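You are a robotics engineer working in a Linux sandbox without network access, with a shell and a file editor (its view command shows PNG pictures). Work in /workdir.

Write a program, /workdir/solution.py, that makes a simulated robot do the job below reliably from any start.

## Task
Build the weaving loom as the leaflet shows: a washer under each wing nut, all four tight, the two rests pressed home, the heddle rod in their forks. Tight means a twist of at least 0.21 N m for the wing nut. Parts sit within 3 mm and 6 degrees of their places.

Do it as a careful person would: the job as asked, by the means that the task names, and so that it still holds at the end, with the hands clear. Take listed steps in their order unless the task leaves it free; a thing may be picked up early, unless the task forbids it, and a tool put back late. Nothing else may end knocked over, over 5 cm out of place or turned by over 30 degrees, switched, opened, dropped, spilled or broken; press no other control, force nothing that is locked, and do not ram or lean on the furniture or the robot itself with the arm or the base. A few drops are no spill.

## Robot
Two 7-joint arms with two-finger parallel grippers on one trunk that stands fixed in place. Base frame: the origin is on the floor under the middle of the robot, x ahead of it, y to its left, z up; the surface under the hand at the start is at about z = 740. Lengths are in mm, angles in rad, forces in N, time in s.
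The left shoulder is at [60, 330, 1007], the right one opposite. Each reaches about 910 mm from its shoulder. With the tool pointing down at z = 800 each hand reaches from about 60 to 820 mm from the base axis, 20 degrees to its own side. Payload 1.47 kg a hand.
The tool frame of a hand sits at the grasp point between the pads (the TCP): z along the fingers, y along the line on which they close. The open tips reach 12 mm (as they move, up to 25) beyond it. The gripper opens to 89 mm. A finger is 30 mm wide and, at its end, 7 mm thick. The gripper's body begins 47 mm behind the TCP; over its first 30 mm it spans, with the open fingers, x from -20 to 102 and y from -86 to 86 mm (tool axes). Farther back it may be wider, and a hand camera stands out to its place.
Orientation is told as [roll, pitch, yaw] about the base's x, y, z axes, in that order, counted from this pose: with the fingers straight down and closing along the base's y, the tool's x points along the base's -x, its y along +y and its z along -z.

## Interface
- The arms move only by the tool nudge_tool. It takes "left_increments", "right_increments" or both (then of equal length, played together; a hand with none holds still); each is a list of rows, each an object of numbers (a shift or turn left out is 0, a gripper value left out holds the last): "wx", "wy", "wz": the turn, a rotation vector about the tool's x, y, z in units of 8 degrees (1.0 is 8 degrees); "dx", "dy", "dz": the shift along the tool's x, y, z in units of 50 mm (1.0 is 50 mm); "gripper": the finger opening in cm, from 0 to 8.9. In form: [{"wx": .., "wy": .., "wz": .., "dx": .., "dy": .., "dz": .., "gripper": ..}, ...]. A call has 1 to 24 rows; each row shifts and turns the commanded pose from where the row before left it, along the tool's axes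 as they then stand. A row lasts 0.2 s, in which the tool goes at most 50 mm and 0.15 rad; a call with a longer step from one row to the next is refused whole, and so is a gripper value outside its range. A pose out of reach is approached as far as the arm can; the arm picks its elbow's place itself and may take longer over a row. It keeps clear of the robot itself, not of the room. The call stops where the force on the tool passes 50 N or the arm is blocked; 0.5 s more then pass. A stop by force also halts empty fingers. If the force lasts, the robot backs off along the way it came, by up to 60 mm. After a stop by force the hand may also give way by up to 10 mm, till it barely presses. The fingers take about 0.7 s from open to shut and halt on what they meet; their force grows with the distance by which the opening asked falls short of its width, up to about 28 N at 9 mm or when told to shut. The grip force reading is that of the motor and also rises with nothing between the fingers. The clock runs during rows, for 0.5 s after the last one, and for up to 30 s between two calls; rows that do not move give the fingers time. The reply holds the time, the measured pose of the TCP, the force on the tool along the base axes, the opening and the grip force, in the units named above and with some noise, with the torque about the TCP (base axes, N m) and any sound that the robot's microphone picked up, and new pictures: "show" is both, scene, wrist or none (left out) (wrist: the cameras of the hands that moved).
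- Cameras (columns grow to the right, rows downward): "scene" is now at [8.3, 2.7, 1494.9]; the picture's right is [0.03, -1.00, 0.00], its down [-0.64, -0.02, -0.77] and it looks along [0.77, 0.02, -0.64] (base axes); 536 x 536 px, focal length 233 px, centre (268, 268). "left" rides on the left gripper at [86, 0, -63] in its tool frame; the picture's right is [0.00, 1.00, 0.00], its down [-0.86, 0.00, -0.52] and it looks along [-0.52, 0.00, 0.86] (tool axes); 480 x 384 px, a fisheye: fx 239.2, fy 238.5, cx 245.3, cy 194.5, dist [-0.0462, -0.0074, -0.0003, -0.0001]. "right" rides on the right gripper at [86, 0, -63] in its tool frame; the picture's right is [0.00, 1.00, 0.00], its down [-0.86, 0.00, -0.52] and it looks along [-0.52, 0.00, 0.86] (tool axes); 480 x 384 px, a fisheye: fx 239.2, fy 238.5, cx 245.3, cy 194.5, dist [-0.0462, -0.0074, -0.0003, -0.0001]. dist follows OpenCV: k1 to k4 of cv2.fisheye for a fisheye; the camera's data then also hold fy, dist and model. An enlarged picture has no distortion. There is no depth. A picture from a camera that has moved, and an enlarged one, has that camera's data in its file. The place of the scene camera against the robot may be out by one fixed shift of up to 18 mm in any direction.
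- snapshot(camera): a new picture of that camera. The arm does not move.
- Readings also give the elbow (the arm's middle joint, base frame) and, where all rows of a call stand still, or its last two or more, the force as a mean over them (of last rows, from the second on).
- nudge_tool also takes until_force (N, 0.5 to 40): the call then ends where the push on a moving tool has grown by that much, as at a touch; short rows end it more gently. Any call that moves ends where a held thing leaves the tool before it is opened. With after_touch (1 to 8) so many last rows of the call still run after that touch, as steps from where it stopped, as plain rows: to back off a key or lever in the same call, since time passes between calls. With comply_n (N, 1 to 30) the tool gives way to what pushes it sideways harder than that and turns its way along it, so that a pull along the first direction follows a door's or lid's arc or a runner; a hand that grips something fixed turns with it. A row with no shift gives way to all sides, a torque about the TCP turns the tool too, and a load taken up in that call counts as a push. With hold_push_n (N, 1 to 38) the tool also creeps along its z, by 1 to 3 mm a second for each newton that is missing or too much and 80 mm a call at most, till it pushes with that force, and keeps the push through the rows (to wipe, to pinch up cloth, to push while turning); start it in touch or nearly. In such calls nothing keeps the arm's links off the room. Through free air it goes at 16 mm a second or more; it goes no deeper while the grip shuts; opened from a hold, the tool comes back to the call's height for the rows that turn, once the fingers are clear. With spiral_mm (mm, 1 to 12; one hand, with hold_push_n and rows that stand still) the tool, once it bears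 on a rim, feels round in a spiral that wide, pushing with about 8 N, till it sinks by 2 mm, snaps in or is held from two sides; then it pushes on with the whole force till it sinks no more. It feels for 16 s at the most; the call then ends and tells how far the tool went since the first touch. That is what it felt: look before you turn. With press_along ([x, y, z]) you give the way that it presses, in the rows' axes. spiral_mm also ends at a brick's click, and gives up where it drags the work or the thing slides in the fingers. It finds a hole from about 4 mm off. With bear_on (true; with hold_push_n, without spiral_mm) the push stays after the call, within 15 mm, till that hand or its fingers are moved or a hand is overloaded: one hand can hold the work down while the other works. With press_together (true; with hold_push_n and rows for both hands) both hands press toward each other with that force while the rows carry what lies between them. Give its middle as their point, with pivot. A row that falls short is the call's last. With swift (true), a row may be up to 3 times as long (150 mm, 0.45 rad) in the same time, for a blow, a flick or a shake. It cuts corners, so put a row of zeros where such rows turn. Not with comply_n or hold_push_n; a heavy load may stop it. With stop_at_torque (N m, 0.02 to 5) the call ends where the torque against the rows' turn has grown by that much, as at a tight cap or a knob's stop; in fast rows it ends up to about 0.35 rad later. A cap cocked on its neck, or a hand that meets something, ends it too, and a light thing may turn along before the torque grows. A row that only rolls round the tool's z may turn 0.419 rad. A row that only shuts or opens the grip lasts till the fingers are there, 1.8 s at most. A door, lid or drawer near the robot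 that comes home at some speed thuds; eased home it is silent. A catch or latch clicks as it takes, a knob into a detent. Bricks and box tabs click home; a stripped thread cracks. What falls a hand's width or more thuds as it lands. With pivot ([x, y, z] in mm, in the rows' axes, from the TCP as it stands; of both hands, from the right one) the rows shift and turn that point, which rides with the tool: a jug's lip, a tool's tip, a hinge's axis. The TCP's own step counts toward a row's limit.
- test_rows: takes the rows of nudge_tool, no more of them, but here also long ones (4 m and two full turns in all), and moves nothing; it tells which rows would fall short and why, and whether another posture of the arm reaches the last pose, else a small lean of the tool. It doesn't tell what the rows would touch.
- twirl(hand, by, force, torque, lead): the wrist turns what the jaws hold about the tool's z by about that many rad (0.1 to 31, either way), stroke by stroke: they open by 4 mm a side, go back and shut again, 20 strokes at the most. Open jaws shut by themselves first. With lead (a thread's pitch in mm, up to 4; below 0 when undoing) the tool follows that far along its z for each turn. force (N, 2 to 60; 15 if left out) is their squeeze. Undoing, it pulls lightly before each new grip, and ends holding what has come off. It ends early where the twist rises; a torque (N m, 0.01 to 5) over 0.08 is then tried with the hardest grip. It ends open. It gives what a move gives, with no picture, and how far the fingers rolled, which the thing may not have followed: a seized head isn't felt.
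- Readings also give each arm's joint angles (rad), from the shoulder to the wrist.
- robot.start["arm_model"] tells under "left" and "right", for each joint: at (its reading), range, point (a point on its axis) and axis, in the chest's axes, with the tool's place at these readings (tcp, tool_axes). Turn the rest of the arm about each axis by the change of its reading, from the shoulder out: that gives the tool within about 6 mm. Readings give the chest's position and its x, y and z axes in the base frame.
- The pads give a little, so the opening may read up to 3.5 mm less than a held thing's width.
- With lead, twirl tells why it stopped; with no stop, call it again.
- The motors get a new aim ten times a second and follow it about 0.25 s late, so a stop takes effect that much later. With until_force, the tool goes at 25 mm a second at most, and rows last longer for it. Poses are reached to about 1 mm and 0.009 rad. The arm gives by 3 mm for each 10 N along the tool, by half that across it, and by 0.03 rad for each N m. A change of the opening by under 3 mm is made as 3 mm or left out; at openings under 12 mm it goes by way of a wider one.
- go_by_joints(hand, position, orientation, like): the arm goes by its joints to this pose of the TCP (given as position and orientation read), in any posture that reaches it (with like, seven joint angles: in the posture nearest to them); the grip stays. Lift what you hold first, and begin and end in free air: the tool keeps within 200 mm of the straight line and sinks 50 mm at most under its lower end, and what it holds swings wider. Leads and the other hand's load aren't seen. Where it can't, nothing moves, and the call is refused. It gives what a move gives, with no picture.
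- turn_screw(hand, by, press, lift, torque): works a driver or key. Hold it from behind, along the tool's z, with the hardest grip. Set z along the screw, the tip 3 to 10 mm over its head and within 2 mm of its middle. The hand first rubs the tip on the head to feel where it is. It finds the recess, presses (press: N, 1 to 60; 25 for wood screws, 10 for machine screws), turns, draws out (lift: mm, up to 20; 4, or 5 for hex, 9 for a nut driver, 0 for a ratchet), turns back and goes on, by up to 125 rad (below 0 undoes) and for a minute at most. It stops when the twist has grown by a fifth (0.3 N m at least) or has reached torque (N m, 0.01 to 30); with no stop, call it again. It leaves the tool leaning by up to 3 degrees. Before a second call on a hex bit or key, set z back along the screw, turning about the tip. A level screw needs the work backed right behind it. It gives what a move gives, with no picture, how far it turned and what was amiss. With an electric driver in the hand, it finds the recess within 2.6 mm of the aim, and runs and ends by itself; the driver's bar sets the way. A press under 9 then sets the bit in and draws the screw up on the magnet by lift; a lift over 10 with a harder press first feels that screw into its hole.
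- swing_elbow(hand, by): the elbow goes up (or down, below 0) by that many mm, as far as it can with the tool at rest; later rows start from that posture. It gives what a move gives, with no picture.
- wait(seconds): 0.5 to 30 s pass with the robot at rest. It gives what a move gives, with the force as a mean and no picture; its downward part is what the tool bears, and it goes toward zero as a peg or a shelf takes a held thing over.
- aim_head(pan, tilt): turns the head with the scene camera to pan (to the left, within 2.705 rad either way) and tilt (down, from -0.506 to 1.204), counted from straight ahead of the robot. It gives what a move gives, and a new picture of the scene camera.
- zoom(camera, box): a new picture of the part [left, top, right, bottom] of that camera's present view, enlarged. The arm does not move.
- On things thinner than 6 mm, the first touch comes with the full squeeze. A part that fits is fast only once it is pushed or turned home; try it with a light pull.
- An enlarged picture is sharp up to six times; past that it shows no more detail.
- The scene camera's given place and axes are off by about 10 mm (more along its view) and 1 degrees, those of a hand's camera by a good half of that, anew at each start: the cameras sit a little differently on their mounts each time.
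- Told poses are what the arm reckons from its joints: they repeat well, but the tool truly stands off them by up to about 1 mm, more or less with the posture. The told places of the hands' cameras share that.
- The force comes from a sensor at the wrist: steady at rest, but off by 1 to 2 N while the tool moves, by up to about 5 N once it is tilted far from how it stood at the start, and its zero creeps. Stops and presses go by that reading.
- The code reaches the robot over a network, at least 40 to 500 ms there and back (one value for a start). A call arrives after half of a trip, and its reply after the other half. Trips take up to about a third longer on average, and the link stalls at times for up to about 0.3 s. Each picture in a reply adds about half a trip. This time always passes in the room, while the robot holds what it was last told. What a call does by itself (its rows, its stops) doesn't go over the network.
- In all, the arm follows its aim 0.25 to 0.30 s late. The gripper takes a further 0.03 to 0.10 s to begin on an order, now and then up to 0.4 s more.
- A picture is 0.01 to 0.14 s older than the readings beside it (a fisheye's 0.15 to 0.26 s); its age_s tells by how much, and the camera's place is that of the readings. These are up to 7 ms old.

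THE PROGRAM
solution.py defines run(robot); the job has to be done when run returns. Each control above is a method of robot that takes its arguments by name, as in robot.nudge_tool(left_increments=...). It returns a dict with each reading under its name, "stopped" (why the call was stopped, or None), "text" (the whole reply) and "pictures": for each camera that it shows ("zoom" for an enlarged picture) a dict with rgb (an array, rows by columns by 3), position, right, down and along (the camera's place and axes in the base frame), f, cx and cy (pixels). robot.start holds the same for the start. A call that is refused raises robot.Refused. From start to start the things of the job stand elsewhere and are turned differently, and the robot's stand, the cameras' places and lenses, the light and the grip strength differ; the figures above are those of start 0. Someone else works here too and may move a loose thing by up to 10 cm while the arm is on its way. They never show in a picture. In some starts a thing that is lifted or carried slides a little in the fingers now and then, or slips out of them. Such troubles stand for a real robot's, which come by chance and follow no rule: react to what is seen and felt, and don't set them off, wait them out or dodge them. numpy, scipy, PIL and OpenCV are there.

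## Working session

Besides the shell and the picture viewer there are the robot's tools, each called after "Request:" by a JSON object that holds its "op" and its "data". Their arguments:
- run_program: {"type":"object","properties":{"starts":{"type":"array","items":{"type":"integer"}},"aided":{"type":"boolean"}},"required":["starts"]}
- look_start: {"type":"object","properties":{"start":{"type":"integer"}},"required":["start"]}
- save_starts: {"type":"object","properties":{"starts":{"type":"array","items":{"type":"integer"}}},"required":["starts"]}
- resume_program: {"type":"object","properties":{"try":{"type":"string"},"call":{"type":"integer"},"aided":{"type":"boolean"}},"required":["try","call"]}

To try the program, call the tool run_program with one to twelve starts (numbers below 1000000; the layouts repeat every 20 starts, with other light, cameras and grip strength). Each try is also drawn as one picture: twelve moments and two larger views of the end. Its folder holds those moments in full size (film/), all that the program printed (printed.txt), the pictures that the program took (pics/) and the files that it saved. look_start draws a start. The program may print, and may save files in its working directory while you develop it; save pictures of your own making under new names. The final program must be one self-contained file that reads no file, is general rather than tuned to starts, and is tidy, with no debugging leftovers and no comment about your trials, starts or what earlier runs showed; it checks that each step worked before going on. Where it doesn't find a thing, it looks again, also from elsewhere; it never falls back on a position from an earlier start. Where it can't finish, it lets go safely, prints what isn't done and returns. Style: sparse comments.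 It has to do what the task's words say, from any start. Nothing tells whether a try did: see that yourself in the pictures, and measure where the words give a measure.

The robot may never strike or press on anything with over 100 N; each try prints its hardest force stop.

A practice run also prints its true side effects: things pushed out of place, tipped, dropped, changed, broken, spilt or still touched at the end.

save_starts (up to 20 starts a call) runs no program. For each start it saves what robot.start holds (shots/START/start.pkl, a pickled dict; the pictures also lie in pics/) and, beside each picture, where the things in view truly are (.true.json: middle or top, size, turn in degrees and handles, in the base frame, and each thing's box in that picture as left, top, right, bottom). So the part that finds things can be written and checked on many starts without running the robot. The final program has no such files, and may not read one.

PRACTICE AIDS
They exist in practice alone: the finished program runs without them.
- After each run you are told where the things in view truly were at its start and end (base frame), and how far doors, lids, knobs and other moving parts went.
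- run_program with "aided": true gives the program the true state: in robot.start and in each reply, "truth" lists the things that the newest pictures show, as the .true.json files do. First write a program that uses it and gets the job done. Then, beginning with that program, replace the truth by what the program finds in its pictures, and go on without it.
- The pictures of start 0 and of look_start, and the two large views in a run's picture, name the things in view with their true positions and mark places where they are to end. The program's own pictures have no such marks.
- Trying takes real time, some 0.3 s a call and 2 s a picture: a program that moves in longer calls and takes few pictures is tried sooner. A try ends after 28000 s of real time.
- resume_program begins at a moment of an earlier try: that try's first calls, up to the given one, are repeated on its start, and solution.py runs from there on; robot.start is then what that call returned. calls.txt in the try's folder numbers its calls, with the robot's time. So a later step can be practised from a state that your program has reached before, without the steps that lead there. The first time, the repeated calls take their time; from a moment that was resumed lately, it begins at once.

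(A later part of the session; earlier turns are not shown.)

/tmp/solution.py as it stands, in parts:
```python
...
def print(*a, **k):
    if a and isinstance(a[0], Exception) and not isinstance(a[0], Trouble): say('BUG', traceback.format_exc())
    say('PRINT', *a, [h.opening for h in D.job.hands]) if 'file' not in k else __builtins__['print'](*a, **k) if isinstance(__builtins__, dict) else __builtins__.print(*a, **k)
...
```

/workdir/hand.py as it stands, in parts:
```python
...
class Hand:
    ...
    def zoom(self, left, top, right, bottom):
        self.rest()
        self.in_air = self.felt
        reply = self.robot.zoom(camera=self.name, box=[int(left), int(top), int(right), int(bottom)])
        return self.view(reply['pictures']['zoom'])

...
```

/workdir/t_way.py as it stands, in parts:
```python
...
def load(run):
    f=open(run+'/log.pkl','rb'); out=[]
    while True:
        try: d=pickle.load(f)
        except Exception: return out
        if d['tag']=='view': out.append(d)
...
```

```bash
cd /workdir; cat bench.py
```

```text
from see import *


def levelled(thing):
    """Its pose, with the axes that are nearly level made so."""
    R = thing.T[:3, :3]
    for k in (0, 1):
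        if abs(R[2, k]) < 0.045:
            R = turn(np.cross(R[:, k], unit(R[:, k] * [1, 1, 0]))) @ R
    return frame(R, thing.middle - R @ thing.kind.middle)


def nearer_way(T, like):
    return min((T, T @ HALF), key=lambda option: angle_of(option[:3, :3].T @ like[:3, :3]))


def bluer_than_table(view, P, table):
    uv = view.project(table)
    warmth = view.hues(uv)[view.inside(uv) & (sample(view.smooth, uv).mean(-1) > 40)].sum(-1)
    return np.clip((np.percentile(warmth, 65) - 0.18 - view.hues(view.project(P)).sum(-1)) / 0.1, -1, 1)


class Bench:
    """The board and the things on the table, as they were last seen."""

    def __init__(self, views):
        P = grid(np.arange(250, 1000, 6.0), np.arange(-650, 800, 6.0), BOARD_Z)
        level = top_view(views, P, lambda view, Q: bluer_than_table(view, Q, P))
        score, place, yaw = best_bar(level, P, 360, 880, np.radians(np.arange(-12, 13, 2)), rim=120)
        if score < 0.2:
            raise Trouble('the board is not in sight')
        self.holders = Thing(holders, frame(rz(yaw), place), built=True)
        self.things = [self.holders]

    @property
    def board(self):
        return self.holders.T

    @property
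    def wall(self):
        """Where the things that stand behind the board begin."""
        return self.board[0, 3] + 183

    def cast(self, views):
        """The board's hues in these views."""
        P = apply(self.board, grid(np.linspace(-160, 160, 30), np.linspace(-420, 420, 70), 0).reshape(-1, 3))
        hues = np.vstack([view.hues(view.project(P))[view.sees(P)] + view.cast for view in views])
        return np.median(hues[hues.sum(1) < np.percentile(hues.sum(1), 75)], 0)

    def all(self, kind, built=None):
        return [t for t in self.things if t.kind is kind and built in (None, t.built)]

    def near(self, point, distance, skip=()):
        return [t for t in self.things if t not in skip and t.gap(point)[0] < distance]

    def ground(self, P, margin=0.0):
        """The height of the board, the table or, beyond the table's left edge, the floor."""
        xy = apply(inv(self.board), P)[..., :2]
        on_board = (np.abs(xy) < [180 + margin, 440 + margin]).all(-1)
        return np.where(on_board, BOARD_Z, np.where(xy[..., 1] < TABLE_LEFT + margin, TABLE_Z, 0))

    def solid(self, P, skip=()):
        return (self.ground(P) > P[:, 2]) | np.any([t.gap(P) < 0 for t in self.things if t not in skip], 0)

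    def bearer(self, thing):
        """What a washer lies on; the holders stand for the board and the table."""
        return next(iter(self.near(thing.middle - 2.5 * UP, 0, [thing])), self.holders)

    def measure_edges(self, view, thing):
        """Fits what the washer lies on to this view of it."""
        under, clear = self.bearer(thing), view.behind(self.near(thing.middle, 120, [self.holders]))
        if under is not self.holders:
            under.T = self.fit([view], under, [1, 1, 0, 0, 0, 0], 2)[0]
        elif thing.middle[2] > BOARD_Z - 3:
            under.T = refine([clear], BOARD, self.board, [1, 1, 0, 0, 0, 0], 2)[0]

    def height_over_support(self, thing, skip):
        P = thing.points
        height = (P[:, 2] - self.ground(P, -0.8)).min()
        in_hole = np.linalg.norm((P[:, None] - apply(self.board, HOLDER_HOLES))[..., :2], axis=2).min(1) < 5.5
        for other in self.near(thing.middle, thing.kind.radius, [thing, *skip]):
            Q = P[~in_hole] if other is self.holders else P
            if other.gap(Q).min() < 3:
                height = min([height] + [h for h in np.arange(-6, 3.1, 0.5) if other.gap(Q - h * UP).min() < -0.7][:1])
        return height

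    def fit(self, views, thing, spread, reach, skip=(), axes=None, **how):
        """The thing's pose after a fit to the edges in these views, and the share of its edges that were met."""
        others = self.near(thing.middle, thing.kind.radius + 50, [thing, *skip])
        views = [v.behind(others) for v in views if v.inside(v.project(thing.points[::20])).any()]
        centred = frame(axes, thing.middle)

        def moved(x):
            return centred @ nudged(np.eye(4), x) @ inv(centred) @ thing.T

        x, met = fit(lambda x: [(v, thing.kind.shape, moved(x)) for v in views], spread, reach, **how)
        return moved(x), met

    def held_pose(self, views, thing, pinched):
        """The pose of a thing between the fingers, where it may have slid or turned, and how sure that is."""
        axes, long = views[0].tool[:3, :3], thing.kind.radius > 60
        spread = [0.7, 0.7, 0.5, 1, 1, 1] if pinched else [2, 1, 2] + ([2, 4, 2] if long else [10, 12, 10])
        far, step = (9, 4) if long else (2.5, 2 if pinched else 4)
        starts = [(0, 0, 2, 0.6), (0, 0, 2, 0), (1.3, 0, 1, 0), (-1.3, 0, 1, 0), (0, 0, 2 * far, 0.6), (0, 0, 2 * far, 0)]
        starts += [(x * far, z * far / 2, far, 0) for x, z in ((1, 0), (-1, 0), (0, 1), (0, -1))]
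        best = thing.T, 0.0
        for x, z, reach, tinted in starts:
            trial = Thing(thing.kind, shifted(thing.T, axes @ [x, 0, z]))
            wide = np.array(spread) * (3 if reach > far else 1)
            trial.T = self.fit(views, trial, wide, reach, [thing], axes, step=step, rounds=8, tinted=tinted)[0]
            T, met = self.fit(views, trial, spread, 1.2, [thing], axes, tinted=0)
            best = (T, met) if met > best[1] + 0.05 else best
            if best[1] > 0.8:
                return best
        if thing.kind in (nut, rest) and not pinched:
            trial = self.best_pose(views, thing.kind, thing.middle, [thing], held=True)[0]
            T, met = self.fit(views, trial, spread, 1.2, [thing], axes, tinted=0)
            best = (nearer_way(T, thing.T), met) if met > best[1] + 0.05 else best
        overlap = agreement(views[0], Thing(thing.kind, best[0]), []) if thing.kind in (nut, rest) else 0
        return best[0], max(best[1], np.sqrt(best[1] * overlap))

    def close_pose(self, views, thing):
        """The pose of a bar or a washer that lies near where it was, and the share of its edges that were met."""
        flat = [0, 0, 0] if thing.kind is washer else [3, 3, 3] if thing.kind is not rod else [0, 0, 3]
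        shifts = [np.zeros(3)] + [r * rz(k * np.pi / 3) @ X for r in (2.5, 5) for k in range(6) if thing.kind is washer]
        best = thing.T, 0.0
        for shift in shifts:
            trial = Thing(thing.kind, shifted(thing.T, shift))
            trial.T = self.fit(views, trial, [5, 5, 1.5] + flat, 6 if thing.kind.radius > 60 else 2, [thing])[0]
            trial.T, met = self.fit(views, trial, [2, 2, 1.2] + flat, 1.5, [thing], tinted=0.6)
            afloat = trial.T, met - 0.15
            trial.T = levelled(trial)
            self.set_down(trial, views[0], 4, [thing])
            found = self.fit(views, trial, [2, 2, 0.7, 0.2, 0.2, flat[2]], 1.5, [thing], tinted=0.6)
            best = max(best, found, afloat, key=lambda f: f[1])
            if best[1] > 0.75:
                break
        return best

    def set_down(self, thing, view, limit, skip=()):
        """Slides the thing along the line of sight until it bears on what is under it."""
        sight = unit(thing.middle - view.T[:3, 3])
        height = self.height_over_support(thing, skip)
        if abs(height) < limit and sight[2] < -0.4:
            thing.T = frame(p=-sight * height / sight[2]) @ thing.T
            return 0.0
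        return height

    def best_pose(self, views, kind, middle, skip=(), slack=8.0, guesses=(), held=False):
        """The small part of that kind near the point, in whichever way it lies, and how sure that is."""
        known = self.near(middle, 90, skip)

        def score(thing, spread, reach, **how):
            thing.T, met = self.fit(views, thing, spread, reach, skip, **how)
            return met * np.mean([agreement(view, thing, known) for view in views])

        found = []
        for view in views:
            for T in match(view, kind, middle, known, slack):
                thing = Thing(kind, T)
                if not held:
                    self.set_down(thing, view, kind.radius, skip)
                found.append(thing)
        found += [Thing(kind, T) for T in guesses]
        found.sort(key=lambda thing: -score(thing, [3, 3, 3, 20, 20, 20], 0.09 * kind.radius, step=6, rounds=5))
        ranked = []
        turned_over = [Thing(kind, t.T @ frame(turn(np.pi * X), REST_H * UP)) for t in found[:2] if kind is rest and t.T[2, 2] < -0.9]
        for thing in found[:3] + turned_over:
            sure = score(thing, [4, 4, 4, 10, 10, 10], 1.2)
            if not held:
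                thing.T = levelled(thing)
                off = self.set_down(thing, views[0], 5 if len(views) == 1 else 2, skip)
                sure *= 0.7 if off else 1
            ranked.append((thing, sure))
        return max(ranked, key=lambda f: f[1])

    def search(self, views, kind, count, corner, extent):
        """Looks in that stretch of the table for so many more things of the kind, and adds those that it finds."""
        cell = 3.0 if kind.radius > 60 else 1.5
        height = {rail: 17, beam: 14, rod: 11}.get(kind, 7)
        P = grid(*(np.arange(c, c + e, cell) for c, e in zip(corner, extent)), BOARD_Z + height)
        finder = self.find_bars if kind.radius > 60 else self.find_washers if kind is washer else self.find_small
        found = []
        for thing in finder(views, kind, P) if count else ():
            if all(np.linalg.norm(t.middle - thing.middle) > 8 for t in self.all(kind)):
                self.things.append(thing)
                found.append(thing)
            if len(found) == count:
                break
        return found

    def colour_map(self, views, kind, P):
        return top_view(views, P, lambda view, P: evidence(view, kind, P, self.things))

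    def find_bars(self, views, kind, P):
        level = self.colour_map(views, kind, P)
        length = 170 if kind is rod else kind.size[0]
        for _ in range(5):
            score, place, yaw = best_bar(level, P, length, kind.size[1], np.radians(np.arange(0, 180, 4)))
            if score < 0.35:
                return
            thing = Thing(kind, frame(rz(yaw), [*place[:2], self.ground(place) - kind.shape.V[:, 2].min()]))
            thing.T, _ = self.fit(views, thing, [8, 8, 1, 0.5, 0.5, 5], 8, step=8)
            thing.T, met = self.fit(views, thing, [4, 4, 3, 3, 3, 2], 3, step=8)
            if met > 0.4:
                self.set_down(thing, self.views_of(views, thing.middle)[0], 6)
                yield thing
            level[thing.gap(P * [1, 1, 0] + thing.middle * UP).reshape(level.shape) < 6] = 0

    def views_of(self, views, point):
        """The best view of the point, and one from elsewhere if that is nearly as good."""
        def worth(view):
            rim = np.abs(2 * view.project(point) / view.size - 1).max() + 70 * view.scale(point) / view.size[0]
            return view.sees(point[None])[0] * view.scale(point) * min(1, 2 - rim) ** 4 * unit(view.T[:3, 3] - point)[2]

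        best, *others = sorted(views, key=worth, reverse=True)
        return [best] + [v for v in others if worth(v) > 0.3 * worth(best) and np.linalg.norm(v.T[:3, 3] - best.T[:3, 3]) > 40][:1]

    def find_small(self, views, kind, P):
        level = self.colour_map(views, kind, P).clip(0)
        disc = cv2.getStructuringElement(cv2.MORPH_ELLIPSE, (int(1.05 * kind.radius) | 1,) * 2).astype(np.float32)
        doubtful = []
        for _ in range(kind.count + 4):
            share = cv2.filter2D(level, -1, disc / disc.sum())
            if share.max() < 0.1:
                break
            place = P[np.unravel_index(share.argmax(), share.shape)]
            best = self.views_of(views, place)
            view = best[0]
            thing, sure = self.best_pose(best, kind, place, slack=0.4 * kind.radius)
            if sure < 0.35:
                raised = view.on_plane(view.project(place), place[2] + 0.8 * kind.radius)
                thing, sure = max((thing, sure), self.best_pose(best, kind, raised, slack=0.4 * kind.radius), key=lambda f: f[1])
            if sure > 0.35:
                level[covered(view, [(kind.shape, thing.T)], view.project(P), int(4 * view.scale(place)))] = 0
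                yield thing
            else:
                level[np.linalg.norm(P - place, axis=-1) < 0.8 * kind.radius] = 0
                doubtful.append((sure, thing))
        for sure, thing in sorted(doubtful, key=lambda f: -f[0]):
            if sure > 0.1:
                yield thing

    def find_washers(self, views, kind, P):
        peaks = []
        for view in views:
            corners = view.on_plane(box((0, view.size[0]), (0, view.size[1]), (0,))[:, :2], P[0, 0, 2])
            low, high = np.maximum(corners.min(0), P[0, 0]), np.minimum(corners.max(0), P[-1, -1])
            if (high - low)[:2].min() > 30:
                Q = grid(np.arange(low[0], high[0], 0.8), np.arange(low[1], high[1], 0.8), P[0, 0, 2])
                score = ring_map(view, Q)
                tops = (score == cv2.dilate(score, np.ones((15, 15), np.uint8))) & (score > 0.6)
                peaks += [(s, p, view) for s, p in zip(score[tops], Q[tops])]
        for _, place, view in sorted(peaks, key=lambda f: -f[0])[:30]:
            sight = np.array([view.on_plane(view.project(place), z + WASHER_H) for z in np.arange(BOARD_Z + 45, place[2] - 1, -0.5)])
            blocked = self.solid(sight - WASHER_H * UP, self.all(washer) + self.all(nut))
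            thing = Thing(kind, frame(self.board[:3, :3], sight[blocked.argmax()] - UP if blocked.any() else place))
            self.set_down(thing, view, 20)
            if all(np.linalg.norm((t.middle - thing.middle)[:2]) > 9 for t in self.all(washer)):
                thing.T, met = self.fit([view], thing, [3, 3, 0.3, 0, 0, 0], 2, step=2)
                if met > 0.6:
                    yield thing
```

```bash
cd /workdir; python3 - <<'E'
import glob,os,collections,time
R=collections.defaultdict(list)
for d in sorted(glob.glob('runs/*')):
    try:
        L=open(d+'/calls.txt').read().strip().split('\n'); t=float(L[-1].split()[1])
        R[d[5:8]].append((os.path.getmtime(d+'/printed.txt'),os.path.getmtime(d+'/solution.py'),t,len(L),d[9:], os.stat(d+'/solution.py').st_ctime))
    except Exception as e: pass
prev=None
for k,v in R.items():
    e=[x[0] for x in v]
    print(k,len(v),'gap to prev end (min):',[round((x[0]-prev)/60) for x in v] if prev else '', 'sim',[round(x[2]) for x in v])
    prev=max(e)
E
cat > tmp/last.py <<'E'
import sys,glob,cv2,numpy as np,json,os,re
d,a,b,out=sys.argv[1],int(sys.argv[2]),int(sys.argv[3]),sys.argv[4]
F=sorted(glob.glob(f'runs/{d}/pics/*.png'),key=lambda f:int(os.path.basename(f).split('_')[0]))
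F=[f for f in F if a<=int(os.path.basename(f).split('_')[0])<=b][:30]
T=[]
for f in F:
    im=cv2.imread(f); im=cv2.resize(im,(256,256)); cv2.putText(im,os.path.basename(f)[:-9],(3,18),0,0.6,(0,0,255),2); T.append(im)
while len(T)%6: T.append(np.zeros((256,256,3),np.uint8))
cv2.imwrite(out,np.vstack([np.hstack(T[i:i+6]) for i in range(0,len(T),6)]))
E
for s in 282 285 290 298; do echo $s; ls runs/034_start$s/pics/*.png | sed 's/.*\///; s/_.*//' | sort -n | tr '\n' ' ' | cut -c1-2500 | awk '{print $1,$NF,NF}'; done; cat runs/034_start282/pics/863_zoom.json
```

```text
003 1 gap to prev end (min):  sim [14]
004 1 gap to prev end (min): [2] sim [20]
005 1 gap to prev end (min): [4] sim [32]
007 1 gap to prev end (min): [7] sim [101]
008 6 gap to prev end (min): [14, 15, 15, 15, 15, 14] sim [59, 66, 62, 79, 67, 62]
009 1 gap to prev end (min): [7] sim [208]
010 1 gap to prev end (min): [16] sim [253]
011 6 gap to prev end (min): [14, 14, 14, 14, 14, 14] sim [25, 26, 29, 25, 27, 27]
012 10 gap to prev end (min): [5, 5, 6, 5, 5, 5, 5, 5, 5, 6] sim [55, 47, 60, 60, 54, 50, 67, 48, 40, 52]
013 2 gap to prev end (min): [42, 43] sim [51, 68]
014 3 gap to prev end (min): [1, 22, 5] sim [516, 428, 113]
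015 1 gap to prev end (min): [54] sim [623]
016 8 gap to prev end (min): [1, 2, 7, 8, 6, 15, 14, 11] sim [235, 185, 113, 132, 89, 275, 265, 198]
017 1 gap to prev end (min): [11] sim [599]
018 1 gap to prev end (min): [5] sim [722]
019 1 gap to prev end (min): [27] sim [581]
020 1 gap to prev end (min): [2] sim [524]
021 12 gap to prev end (min): [56, 79, 88, 92, 81, 87, 98, 77, 104, 82, 170, 104] sim [161, 608, 692, 813, 594, 702, 819, 507, 1053, 676, 1706, 997]
022 1 gap to prev end (min): [27] sim [2]
023 12 gap to prev end (min): [20, 20, 22, 21, 22, 22, 21, 20, 21, 23, 23, 21] sim [47, 50, 52, 62, 64, 48, 53, 56, 53, 53, 65, 54]
024 12 gap to prev end (min): [87, 91, 76, 83, 89, 96, 95, 88, 84, 87, 85, 79] sim [1001, 1010, 723, 830, 1000, 1001, 1001, 1000, 900, 1002, 1006, 1002]
025 12 gap to prev end (min): [25, 20, 20, 19, 33, 38, 26, 19, 24, 19, 20, 19] sim [97, 234, 259, 291, 327, 375, 138, 234, 100, 234, 284, 278]
026 12 gap to prev end (min): [121, 59, 126, 6, 119, 80, 198, 107, 126, 224, 213, 201] sim [1997, 983, 1686, 29, 1634, 1173, 2204, 1545, 1715, 2503, 2201, 2292]
027 1 gap to prev end (min): [39] sim [899]
028 12 gap to prev end (min): [309, 274, 322, 322, 323, 322, 322, 299, 298, 211, 120, 122] sim [2187, 1694, 2402, 2537, 2517, 2241, 2716, 1923, 1863, 1354, 377, 392]
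029 12 gap to prev end (min): [177, 260, 224, 300, 237, 209, 316, 230, 246, 253, 150, 101] sim [1900, 2289, 1755, 3102, 1955, 1620, 3431, 1969, 2041, 2124, 1437, 557]
030 5 gap to prev end (min): [7, 7, 6, 7, 6] sim [17, 17, 19, 14, 16]
031 12 gap to prev end (min): [33, 31, 30, 35, 36, 38, 33, 39, 38, 38, 37, 36] sim [264, 245, 191, 247, 281, 300, 239, 348, 288, 352, 294, 281]
032 1 gap to prev end (min): [9] sim [120]
033 12 gap to prev end (min): [41, 76, 66, 73, 70, 61, 66, 67, 58, 73, 69, 64] sim [132, 640, 453, 579, 471, 476, 640, 610, 437, 566, 640, 480]
034 12 gap to prev end (min): [219, 207, 109, 145, 229, 103, 225, 214, 195, 203, 160, 269] sim [2090, 1880, 1345, 1664, 1981, 1263, 1997, 1912, 1837, 1784, 2119, 2501]
282
000 863 392
285
000 1075 433
290
000 942 434
298
000 1386 542
{"position": [501.8, 314.5, 932.8], "right": [0.4762, -0.8793, 0.0019], "down": [-0.7546, -0.4075, 0.5144], "along": [-0.4516, -0.2464, -0.8575], "f": 547.7, "cx": 267.9, "cy": 632.4, "age_s": 0.199}
```

View /workdir/runs/034_start285/film.png

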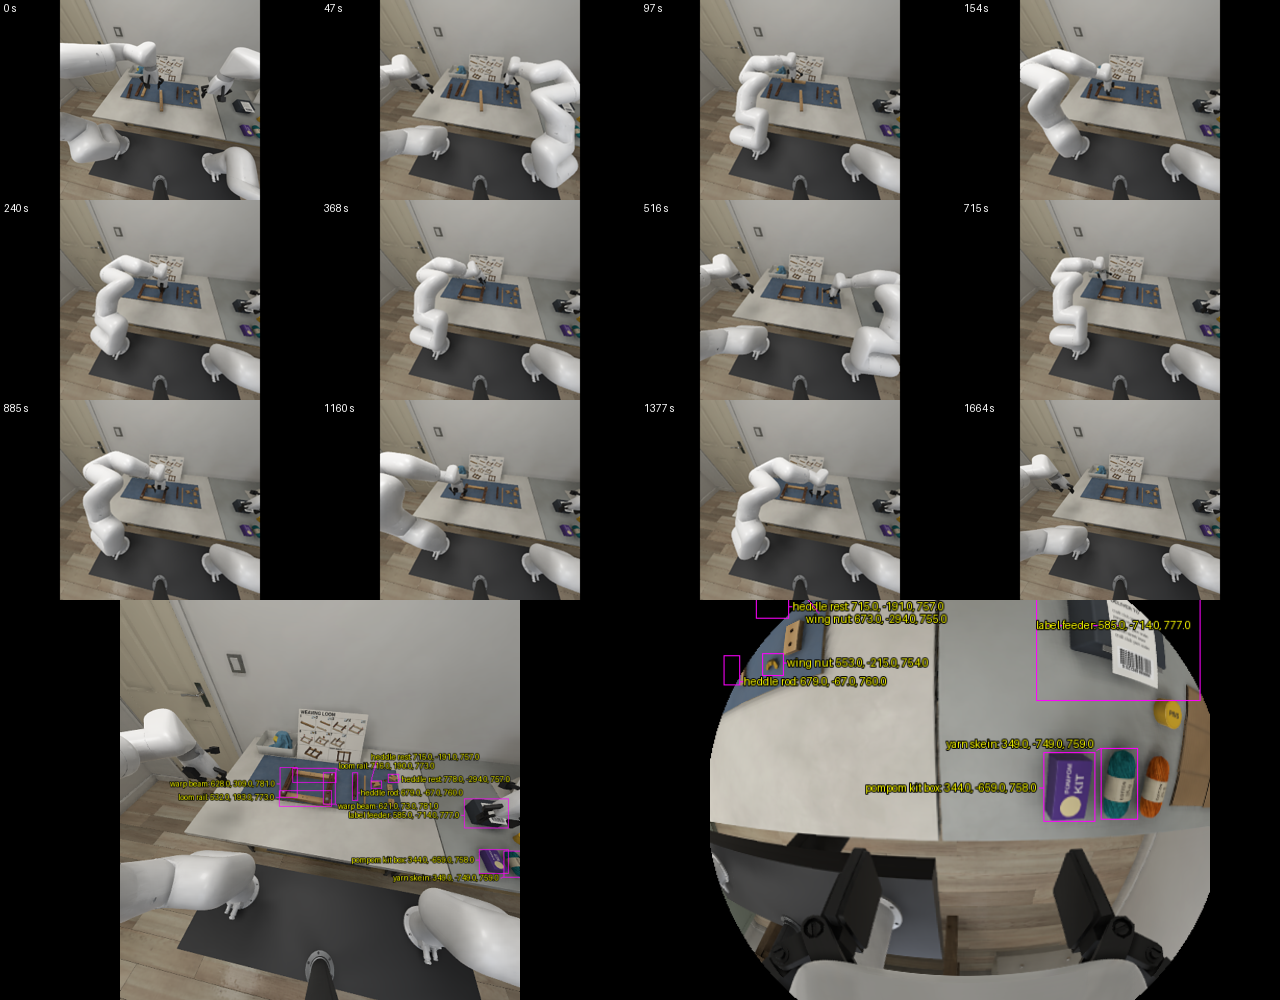

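View /workdir/runs/034_start298/film.png

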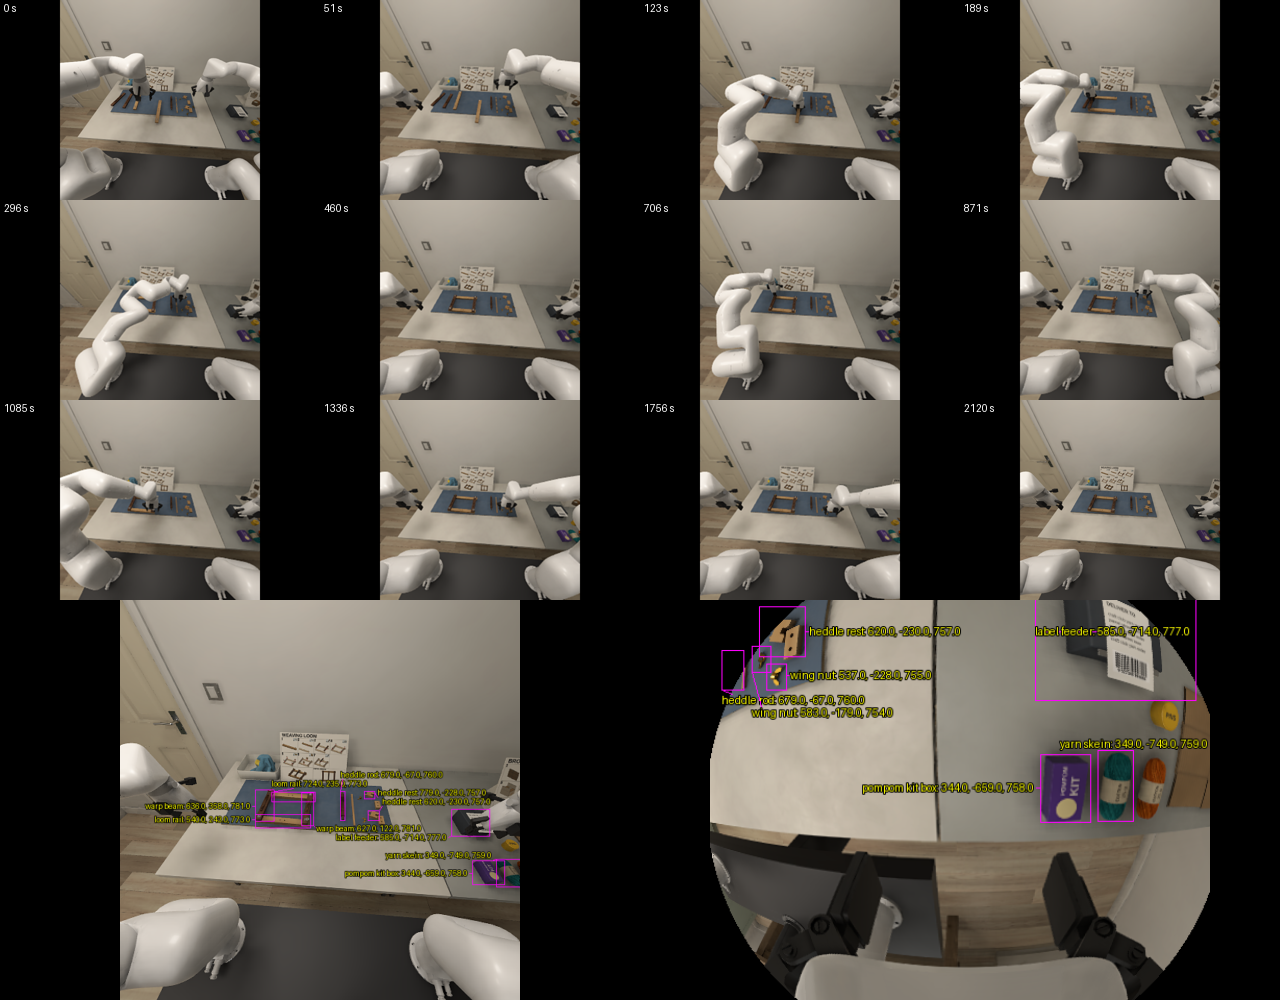

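```bash
cd /workdir; python3 tmp/last.py 034_start285 1030 1075 tmp/a.png; python3 tmp/last.py 034_start298 1335 1386 tmp/b.png; python3 tmp/last.py 034_start282 838 863 tmp/c.png;  python3 tmp/last.py 034_start290 915 942 tmp/d.png; head -3 runs/027*/calls.txt runs/017*/calls.txt runs/015*/calls.txt| cut -c1-100; cat see.py
```

```text
==> runs/027_start228/calls.txt <==
1 1.8 s go_by_joints
2 3.2 s nudge_tool
3 4.1 s nudge_tool

==> runs/017_start110/calls.txt <==
1 2.9 s go_by_joints
2 4.1 s nudge_tool
3 4.9 s nudge_tool

==> runs/015_start110/calls.txt <==
1 2.9 s go_by_joints
2 4.1 s nudge_tool
3 4.9 s nudge_tool
from parts import *
from functools import lru_cache
from numpy.lib.stride_tricks import sliding_window_view

CELLS = 20


def grid(xs, ys, z):
    x, y = np.meshgrid(xs, ys, indexing='ij')
    return np.stack([x, y, np.full(x.shape, z)], -1)


def silhouette(shape, uv, size):
    """The area that the shape covers, from the pixels of its corners."""
    mask, first = np.zeros(size[::-1], np.uint8), 0
    uv = np.int32(np.clip(uv, -4000, 4000) * 16)
    for part in shape.parts:
        cv2.fillConvexPoly(mask, cv2.convexHull(uv[first:first + len(part)]), 1, shift=4)
        first += len(part)
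    return mask


def covered(view, items, uv, grow=1):
    """Which of these pixels show one of the (shape, pose) items."""
    mask = np.zeros(view.size[::-1], np.uint8)
    for shape, T in items:
        corners = apply(T, shape.V)
        if apply(inv(view.T), corners)[:, 2].min() > 5:
            mask |= silhouette(shape, view.project(corners), view.size)
    return sample(cv2.dilate(mask, np.ones((2 * grow + 1,) * 2, np.uint8)), uv) > 0


def evidence(view, kind, P, known):
    """For each point: 1 where the view shows the kind's colour, -1 where it shows another, 0 where it cannot tell."""
    uv = view.project(P)
    level = 2 * kind.colour(view.hues(uv)) - 1
    alike = covered(view, [(t.kind.shape, t.T) for t in known if t.kind.colour is kind.colour], uv, 2)
    behind = covered(view, [(t.kind.shape, t.T) for t in known] + view.hidden_by[:1], uv)
    return np.float32(np.where(behind, np.maximum(level, 0), level) * (view.inside(uv) & ~alike))


def top_view(views, P, level):
    """A map over the points, each taken from the view that has it nearest and most in the middle."""
    out, best = np.full(P.shape[:2], -1, np.float32), np.zeros(P.shape[:2])
    for view in views:
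        uv = view.project(P)
        worth = view.inside(uv) * (1.3 - np.abs(2 * uv / view.size - 1).max(-1)) / ((P - view.T[:3, 3]) ** 2).sum(-1) ** 2
        use = worth > best
        use[use] = ~covered(view, view.hidden_by[:1], uv[use]) if use.any() else False
        if use.any():
            out[use], best[use] = level(view, P[use]), worth[use]
    return out


def best_bar(level, P, length, width, yaws, rim=8.0):
    """Score, place and yaw of the rectangle that stands out most on the map."""
    cell = P[1, 0, 0] - P[0, 0, 0]
    n = int(np.hypot(length, width) / 2 + rim) // int(cell) + 1
    spread = grid(*[np.arange(-n, n + 1) * cell] * 2, 0)
    found = []
    for yaw in yaws:
        outside = (np.abs(spread @ rz(yaw))[..., :2] - [length / 2, width / 2]).max(-1)
        inner, outer = outside < 0, (outside > 3) & (outside < 3 + rim)
        score = cv2.filter2D(level, -1, np.float32(inner / inner.sum() - 0.4 * outer / outer.sum()), borderType=cv2.BORDER_REPLICATE)
        found.append((score.max() / 1.4, P[np.unravel_index(score.argmax(), score.shape)], yaw))
    return max(found, key=lambda f: f[0])


@lru_cache(None)
def templates(kind):
    """The kind's silhouettes in all its turns, as a camera 200 mm away sees them."""
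    i = np.arange(220) + 0.5
    tilt, around = np.arccos(1 - 2 * i / len(i)), np.pi * (1 + 5 ** 0.5) * i
    turns = np.concatenate([Rot.from_euler('ZYZ', np.stack([around, tilt, np.full(len(i), roll)], 1)).as_matrix()
                            for roll in np.arange(14) * np.pi / 14])
    masks = []
    for R in turns:
        corners = (kind.shape.V - kind.middle) @ R.T
        uv = corners[:, :2] * 200 / (200 + corners[:, 2:]) * CELLS / kind.radius + CELLS
        fine = silhouette(kind.shape, 2 * uv + 0.5, (4 * CELLS + 2,) * 2)
        masks.append(fine.reshape(2 * CELLS + 1, 2, -1, 2).sum((1, 3), dtype=np.uint8).ravel())
    return turns, np.array(masks)


def same_turn(A, B, within):
    return min(angle_of(A.T @ B), angle_of(A.T @ B @ rz(np.pi))) < within


def match(view, kind, middle, known, slack=8.0, keep=10):
    """The poses near that point whose silhouettes best cover the kind's colour."""
    along = unit(middle - view.T[:3, 3])
    right = unit(np.cross(view.T[:3, 1], along))
    axes = np.stack([right, np.cross(along, right), along], 1)
    cell = kind.radius / CELLS
    n = int(slack / cell) + 1
    spread = grid(*[np.arange(-CELLS - n, CELLS + n + 1) * cell] * 2, 0).transpose(1, 0, 2)
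    patch = evidence(view, kind, middle + spread @ axes.T, known)
    windows = sliding_window_view(patch, (2 * CELLS + 1,) * 2).reshape((2 * n + 1) ** 2, -1).T
    turns, masks = templates(kind)
    scores = np.vstack([np.float32(chunk) @ windows for chunk in np.array_split(masks, 8)])
    poses = []
    for k in np.argsort(-scores.max(1))[:400]:
        R = axes @ turns[k]
        if not any(same_turn(R, T[:3, :3], 0.4) for T in poses):
            row, column = divmod(scores[k].argmax(), 2 * n + 1)
            poses.append(frame(R, middle + axes @ [column - n, row - n, 0] * cell - R @ kind.middle))
            if len(poses) == keep:
                break
    return poses


def agreement(view, thing, known):
    """How well the thing's silhouette and the patch of its colour overlap, from 0 to 1."""
    kind, eye = thing.kind, view.T[:3, 3]
    across = unit(np.cross(view.T[:3, 1], thing.middle - eye))
    axes = np.stack([across, unit(np.cross(thing.middle - eye, across)), np.zeros(3)])
    P = thing.middle + grid(*[np.linspace(-1.15, 1.15, 70) * kind.radius] * 2, 0) @ axes
    level = evidence(view, kind, P, known)
    inside = covered(view, [(kind.shape, thing.T)], view.project(P), 0)
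    near = cv2.dilate(np.uint8(inside), np.ones((13, 13), np.uint8)) > 0
    hit, empty, left = level[inside].clip(0).sum(), -level[inside].clip(None, 0).sum(), level[near & ~inside].clip(0).sum()
    return hit / (hit + empty + 0.5 * left + 0.1 * inside.sum() + 1e-6)


def ring_map(view, P):
    """How much the two rims of a grey washer stand out around each point of the map."""
    cell = P[1, 0, 0] - P[0, 0, 0]
    uv = view.project(P)
    shade = np.log(sample(view.smooth, uv) + 15)
    r = np.linalg.norm(grid(*[np.arange(-int(13 / cell), int(13 / cell) + 1) * cell] * 2, 0), axis=-1)

    def step(a, b):
        return cv2.filter2D(shade, -1, np.float32(a / a.sum() - b / b.sum()))

    outer, inner = step((r > 7) & (r < 8.6), (r > 9.6) & (r < 11.2)), step((r > 3.9) & (r < 5.5), r < 2.8)
    body = np.float32((r > 4.2) & (r < 8.2))
    mean = cv2.filter2D(shade, -1, body / body.sum())
    mottle = np.sqrt(np.maximum(cv2.filter2D(shade ** 2, -1, body / body.sum()) - mean ** 2, 0).sum(-1))
    grey = 1 - ramp(mean[..., 0] - mean[..., 2] - np.sum(view.cast), 0.42, 0.6)
    return np.minimum(np.linalg.norm(outer, axis=-1), np.linalg.norm(inner, axis=-1)) / (mottle + 0.05) * grey * view.inside(uv, 20)
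```

View /workdir/tmp/a.png

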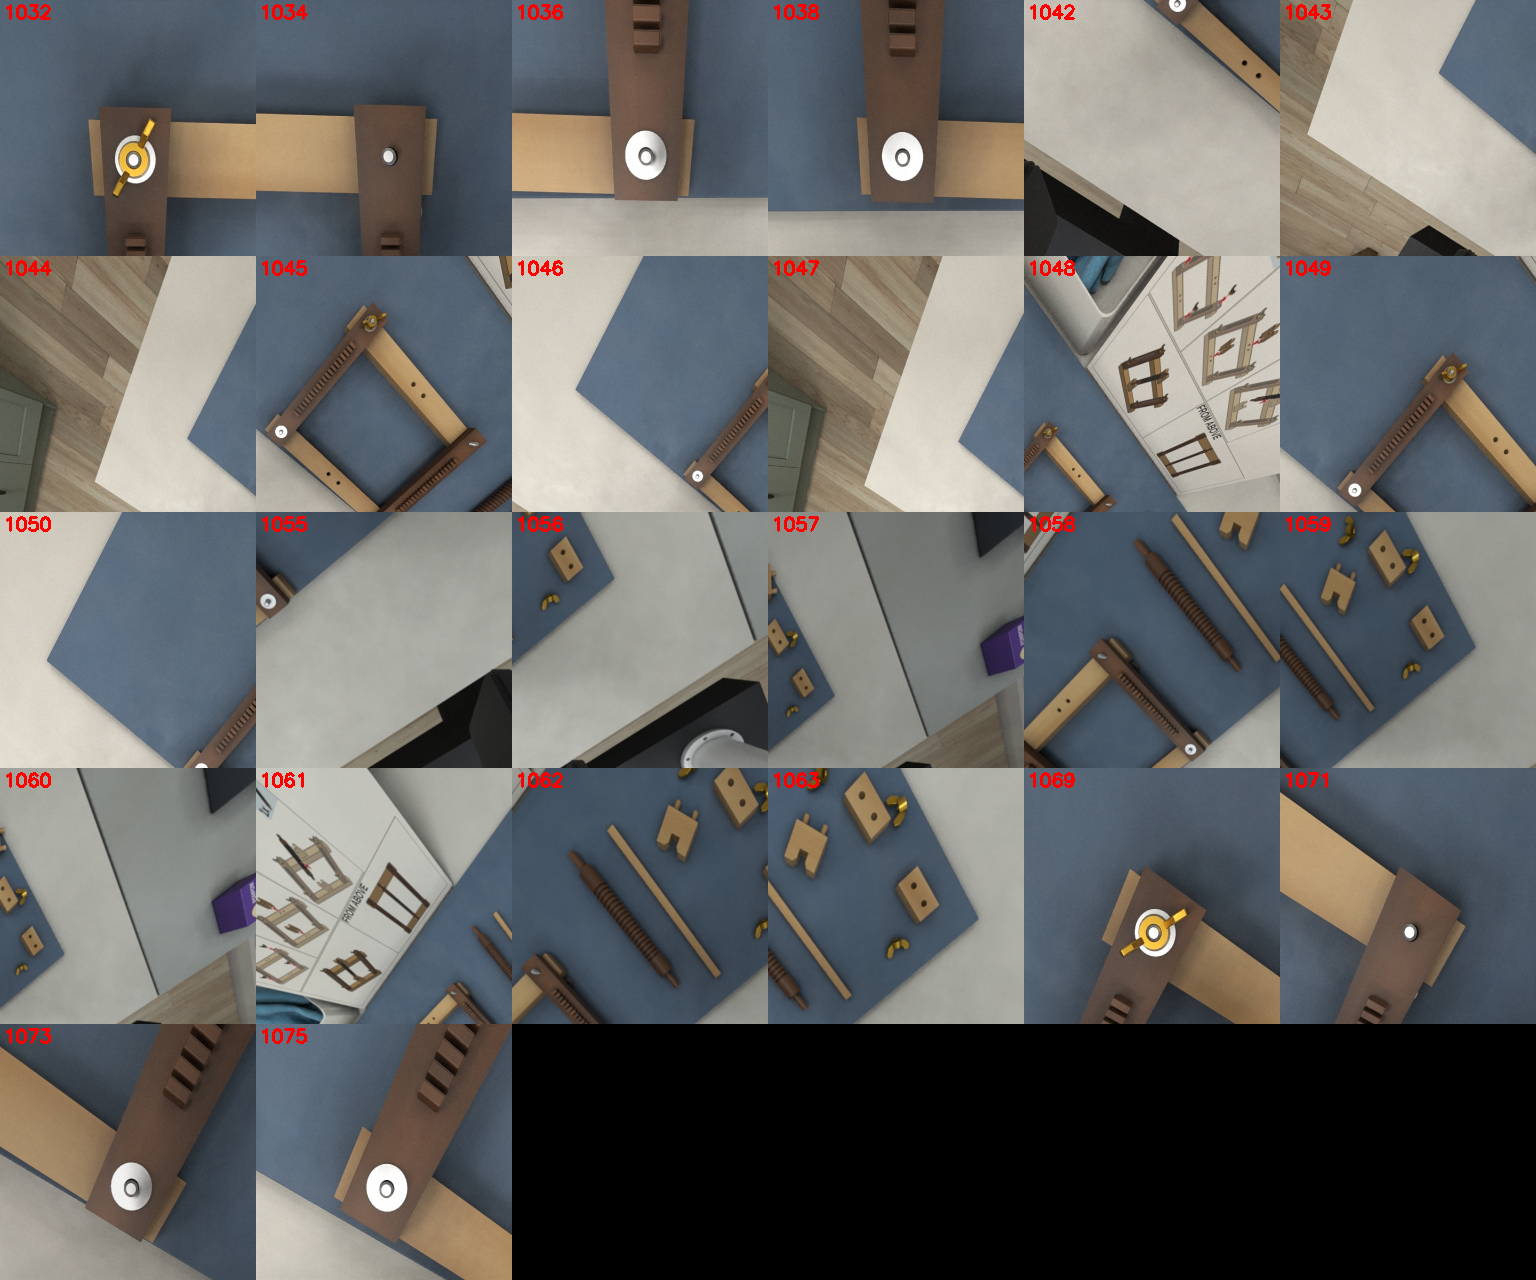

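View /workdir/tmp/b.png

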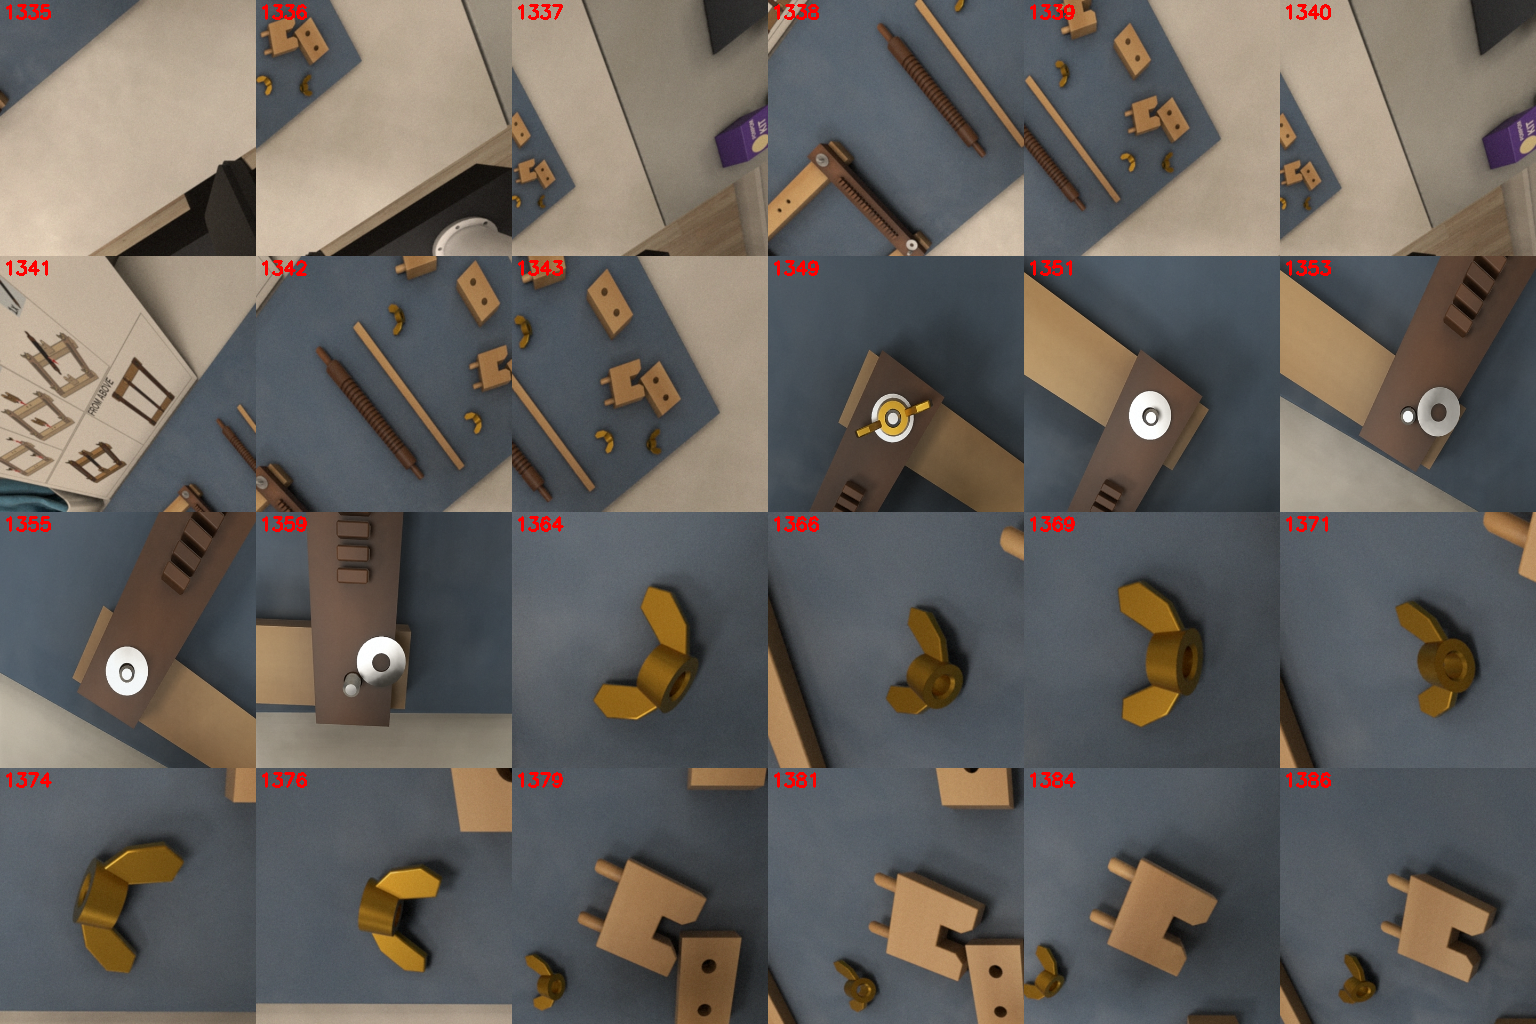

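View /workdir/tmp/c.png

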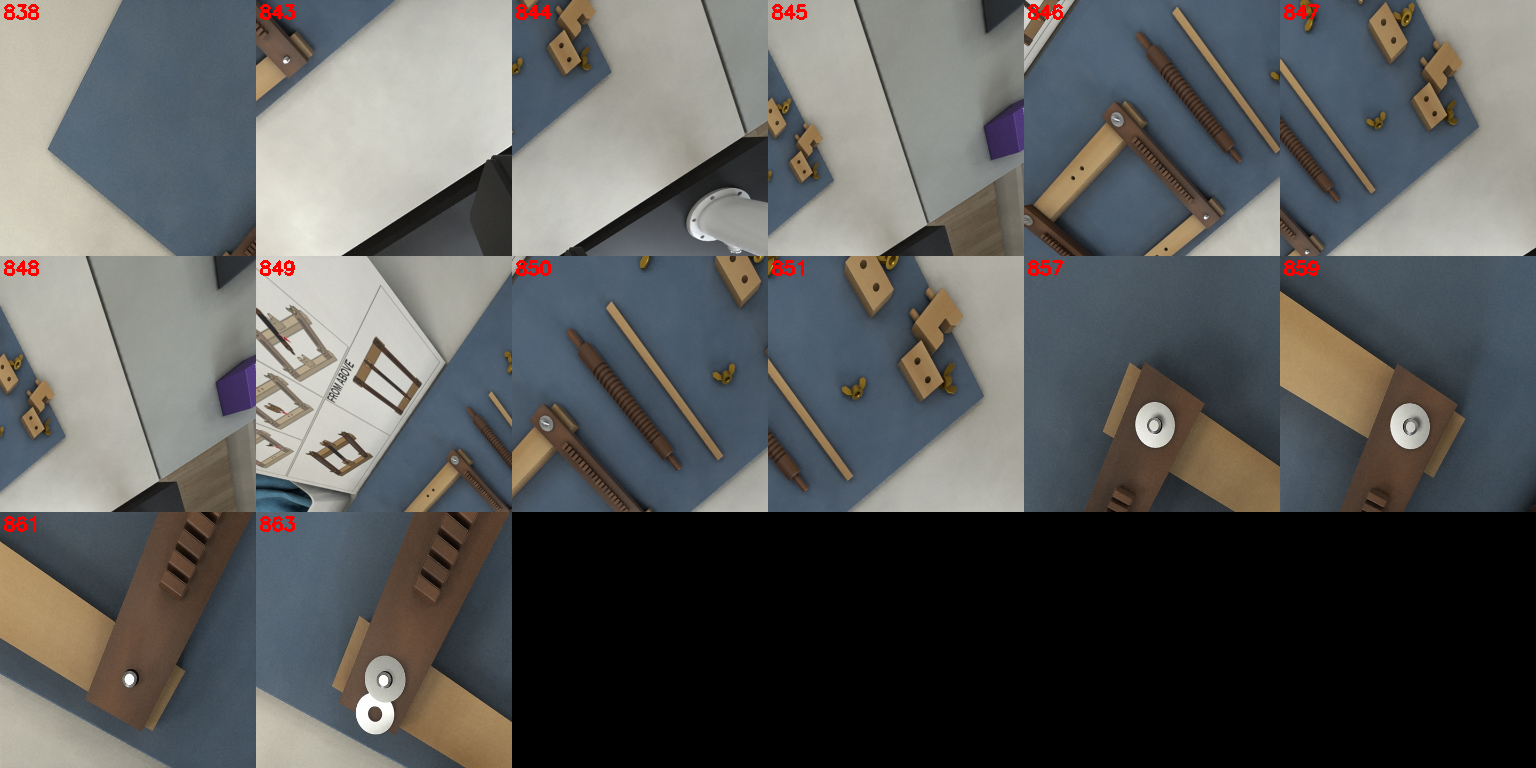

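```bash
cd /workdir; cat > tmp/idx.py <<'E'
import sys,glob,json,os,numpy as np
d,x,y=sys.argv[1],float(sys.argv[2]),float(sys.argv[3])
F=sorted(glob.glob(f'runs/{d}/pics/*zoom.json'),key=lambda f:int(os.path.basename(f).split('_')[0]))
for f in F:
    j=json.load(open(f)); p=np.array(j['position']); n=int(os.path.basename(f).split('_')[0])
    if n<int(sys.argv[4]) and np.hypot(p[0]-x,p[1]-y)<125 and p[2]<925 and j['f']>900: print(n,end=' ')
print()
E
python3 tmp/idx.py 034_start285 713 72 520; python3 tmp/idx.py 034_start298 535 125 520; python3 tmp/idx.py 034_start282 497 317 420;  python3 tmp/idx.py 034_start290 545 358 520; sed -n 296,356p job.py; grep -n "washer" parts.py plan.py hand.py | cut -c1-220
```

```text
291 325 326 336 
335 337 338 352 
260 262 263 278 337 339 340 347 
345 347 348 415 
        return start

    def slide_rail(self):
        """Slides the near rail until the frame is square, or with the whole frame back to where that was begun."""
        far, thing = (self.mounted(rail, side) for side in (0, 1))
        change = nearer_way(self.place(rail, 1), thing.T) @ inv(thing.T)
        if self.astray():
            change = self.first_site @ inv(self.site) @ (np.eye(4) if self.tight_nuts() else change)
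        elif self.framed():
            play = 1.5 * np.sign(self.shear()) * bool(self.bench.all(nut, built=True))
            change = frame(p=(self.place(rail, 1) - thing.T)[:3, 3] + play * self.site[:3, 1])
        start = self.slide(thing, change)
        if start is not None and self.framed():
            drawn = thing.T @ inv(start) @ far.T
            if not self.tight_nuts():
                drawn[:3, 3] = thing.T[:3, 3] + 2 * HOLE_X * unit((far.T - thing.T)[:3, 3])
            self.follow_rails([drawn, thing.T])

    def slide_frame(self, by):
        """Draws the frame so far to the left by one of its beams."""
        handle = self.mounted(beam, int(by < 0))
        start = self.slide(handle, frame(p=by * self.site[:3, 1]))
        if start is not None:
            self.follow_rails([shifted(self.mounted(rail, k).T, (handle.T - start)[:3, 3] * [1, 1, 0]) for k in (0, 1)])

    def edge_out(self, thing):
        """Where the frame hems the washer in, draws that up to a beam and slides the frame over it."""
        u, v, z = apply(inv(self.site), thing.middle)
        if not self.framed() or z > 8 or abs(u) > HOLE_X or abs(v) > STUD_X + 26:
            return super().edge_out(thing)
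        along, inner, outer = self.site[:3, 1], STUD_X - 34, STUD_X + 38

        def cost(side):
            site = shifted(self.site, -side * (outer - max(side * v, inner)) * along)
            off_board = not -90 < (site - self.bench.board)[1, 3] < 280
            blocking = sum(self.in_the_way(t, site) for t in self.bench.things if t is not thing)
            return 9 * off_board + blocking + max(10 - self.slack_at(apply(site, CORNERS)), 0) / 10 - side * v / 60

        side = min((1, -1), key=cost)
        if side * v < inner - 8 and self.drag(thing, [(0, side * along, inner - side * v)]):
            return
        self.slide_frame(-side * (outer - side * v))
        thing.studied = False
        self.check()

    def sight_stud(self, hand, corner, last):
        """Measures a stud from two sides, turning the wrist in between and at last to that angle, and then the load."""
        top, views = self.stud_tops()[corner], []
        for angle in (last - 1.45 * np.sign(last), last):
            hand.insist(hand.follow(hand.wound(angle), pause=2))
            views.append(hand.look(top - 10 * UP, 24))
        self.refit(views, top)
        self.regard(hand)
        return views

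    def set_in(self, thing, slot):
        """Looks whether a part that was let go is in its place, and counts it as built if so."""
        hand, thing.T = self.busy[0], nearer_way(self.place(thing.kind, slot), thing.T)
        self.mount(thing, slot)
        if self.gauge(self.pictures_of(hand, thing), thing.kind, slot) is None:
            thing.built = False
parts.py:100:washer = Kind('washer', WASHER, None, 4, 2.5)
plan.py:70:    washer: [Grip(Y, 18.06, [(0, 0, 0.8)], [3.0, 2.3], both(0.12, 0.25, 0.38, 0.5))],
plan.py:186:        if thing.kind is washer:
plan.py:189:                    if np.linalg.norm(thing.middle - p) > 20 and all(t.gap(p)[0] > 18 for t in self.bench.all(washer) if t is not thing)]
plan.py:287:        """The pose of a washer whose rim overhangs a near corner of the board on two sides."""
plan.py:291:        """Cost, direction and length of the first drags that lead a flat washer to a near corner of the board."""
plan.py:315:        """Cost, direction and length of the first drags that lead a flat washer to overhang the edge of what it lies on."""
```

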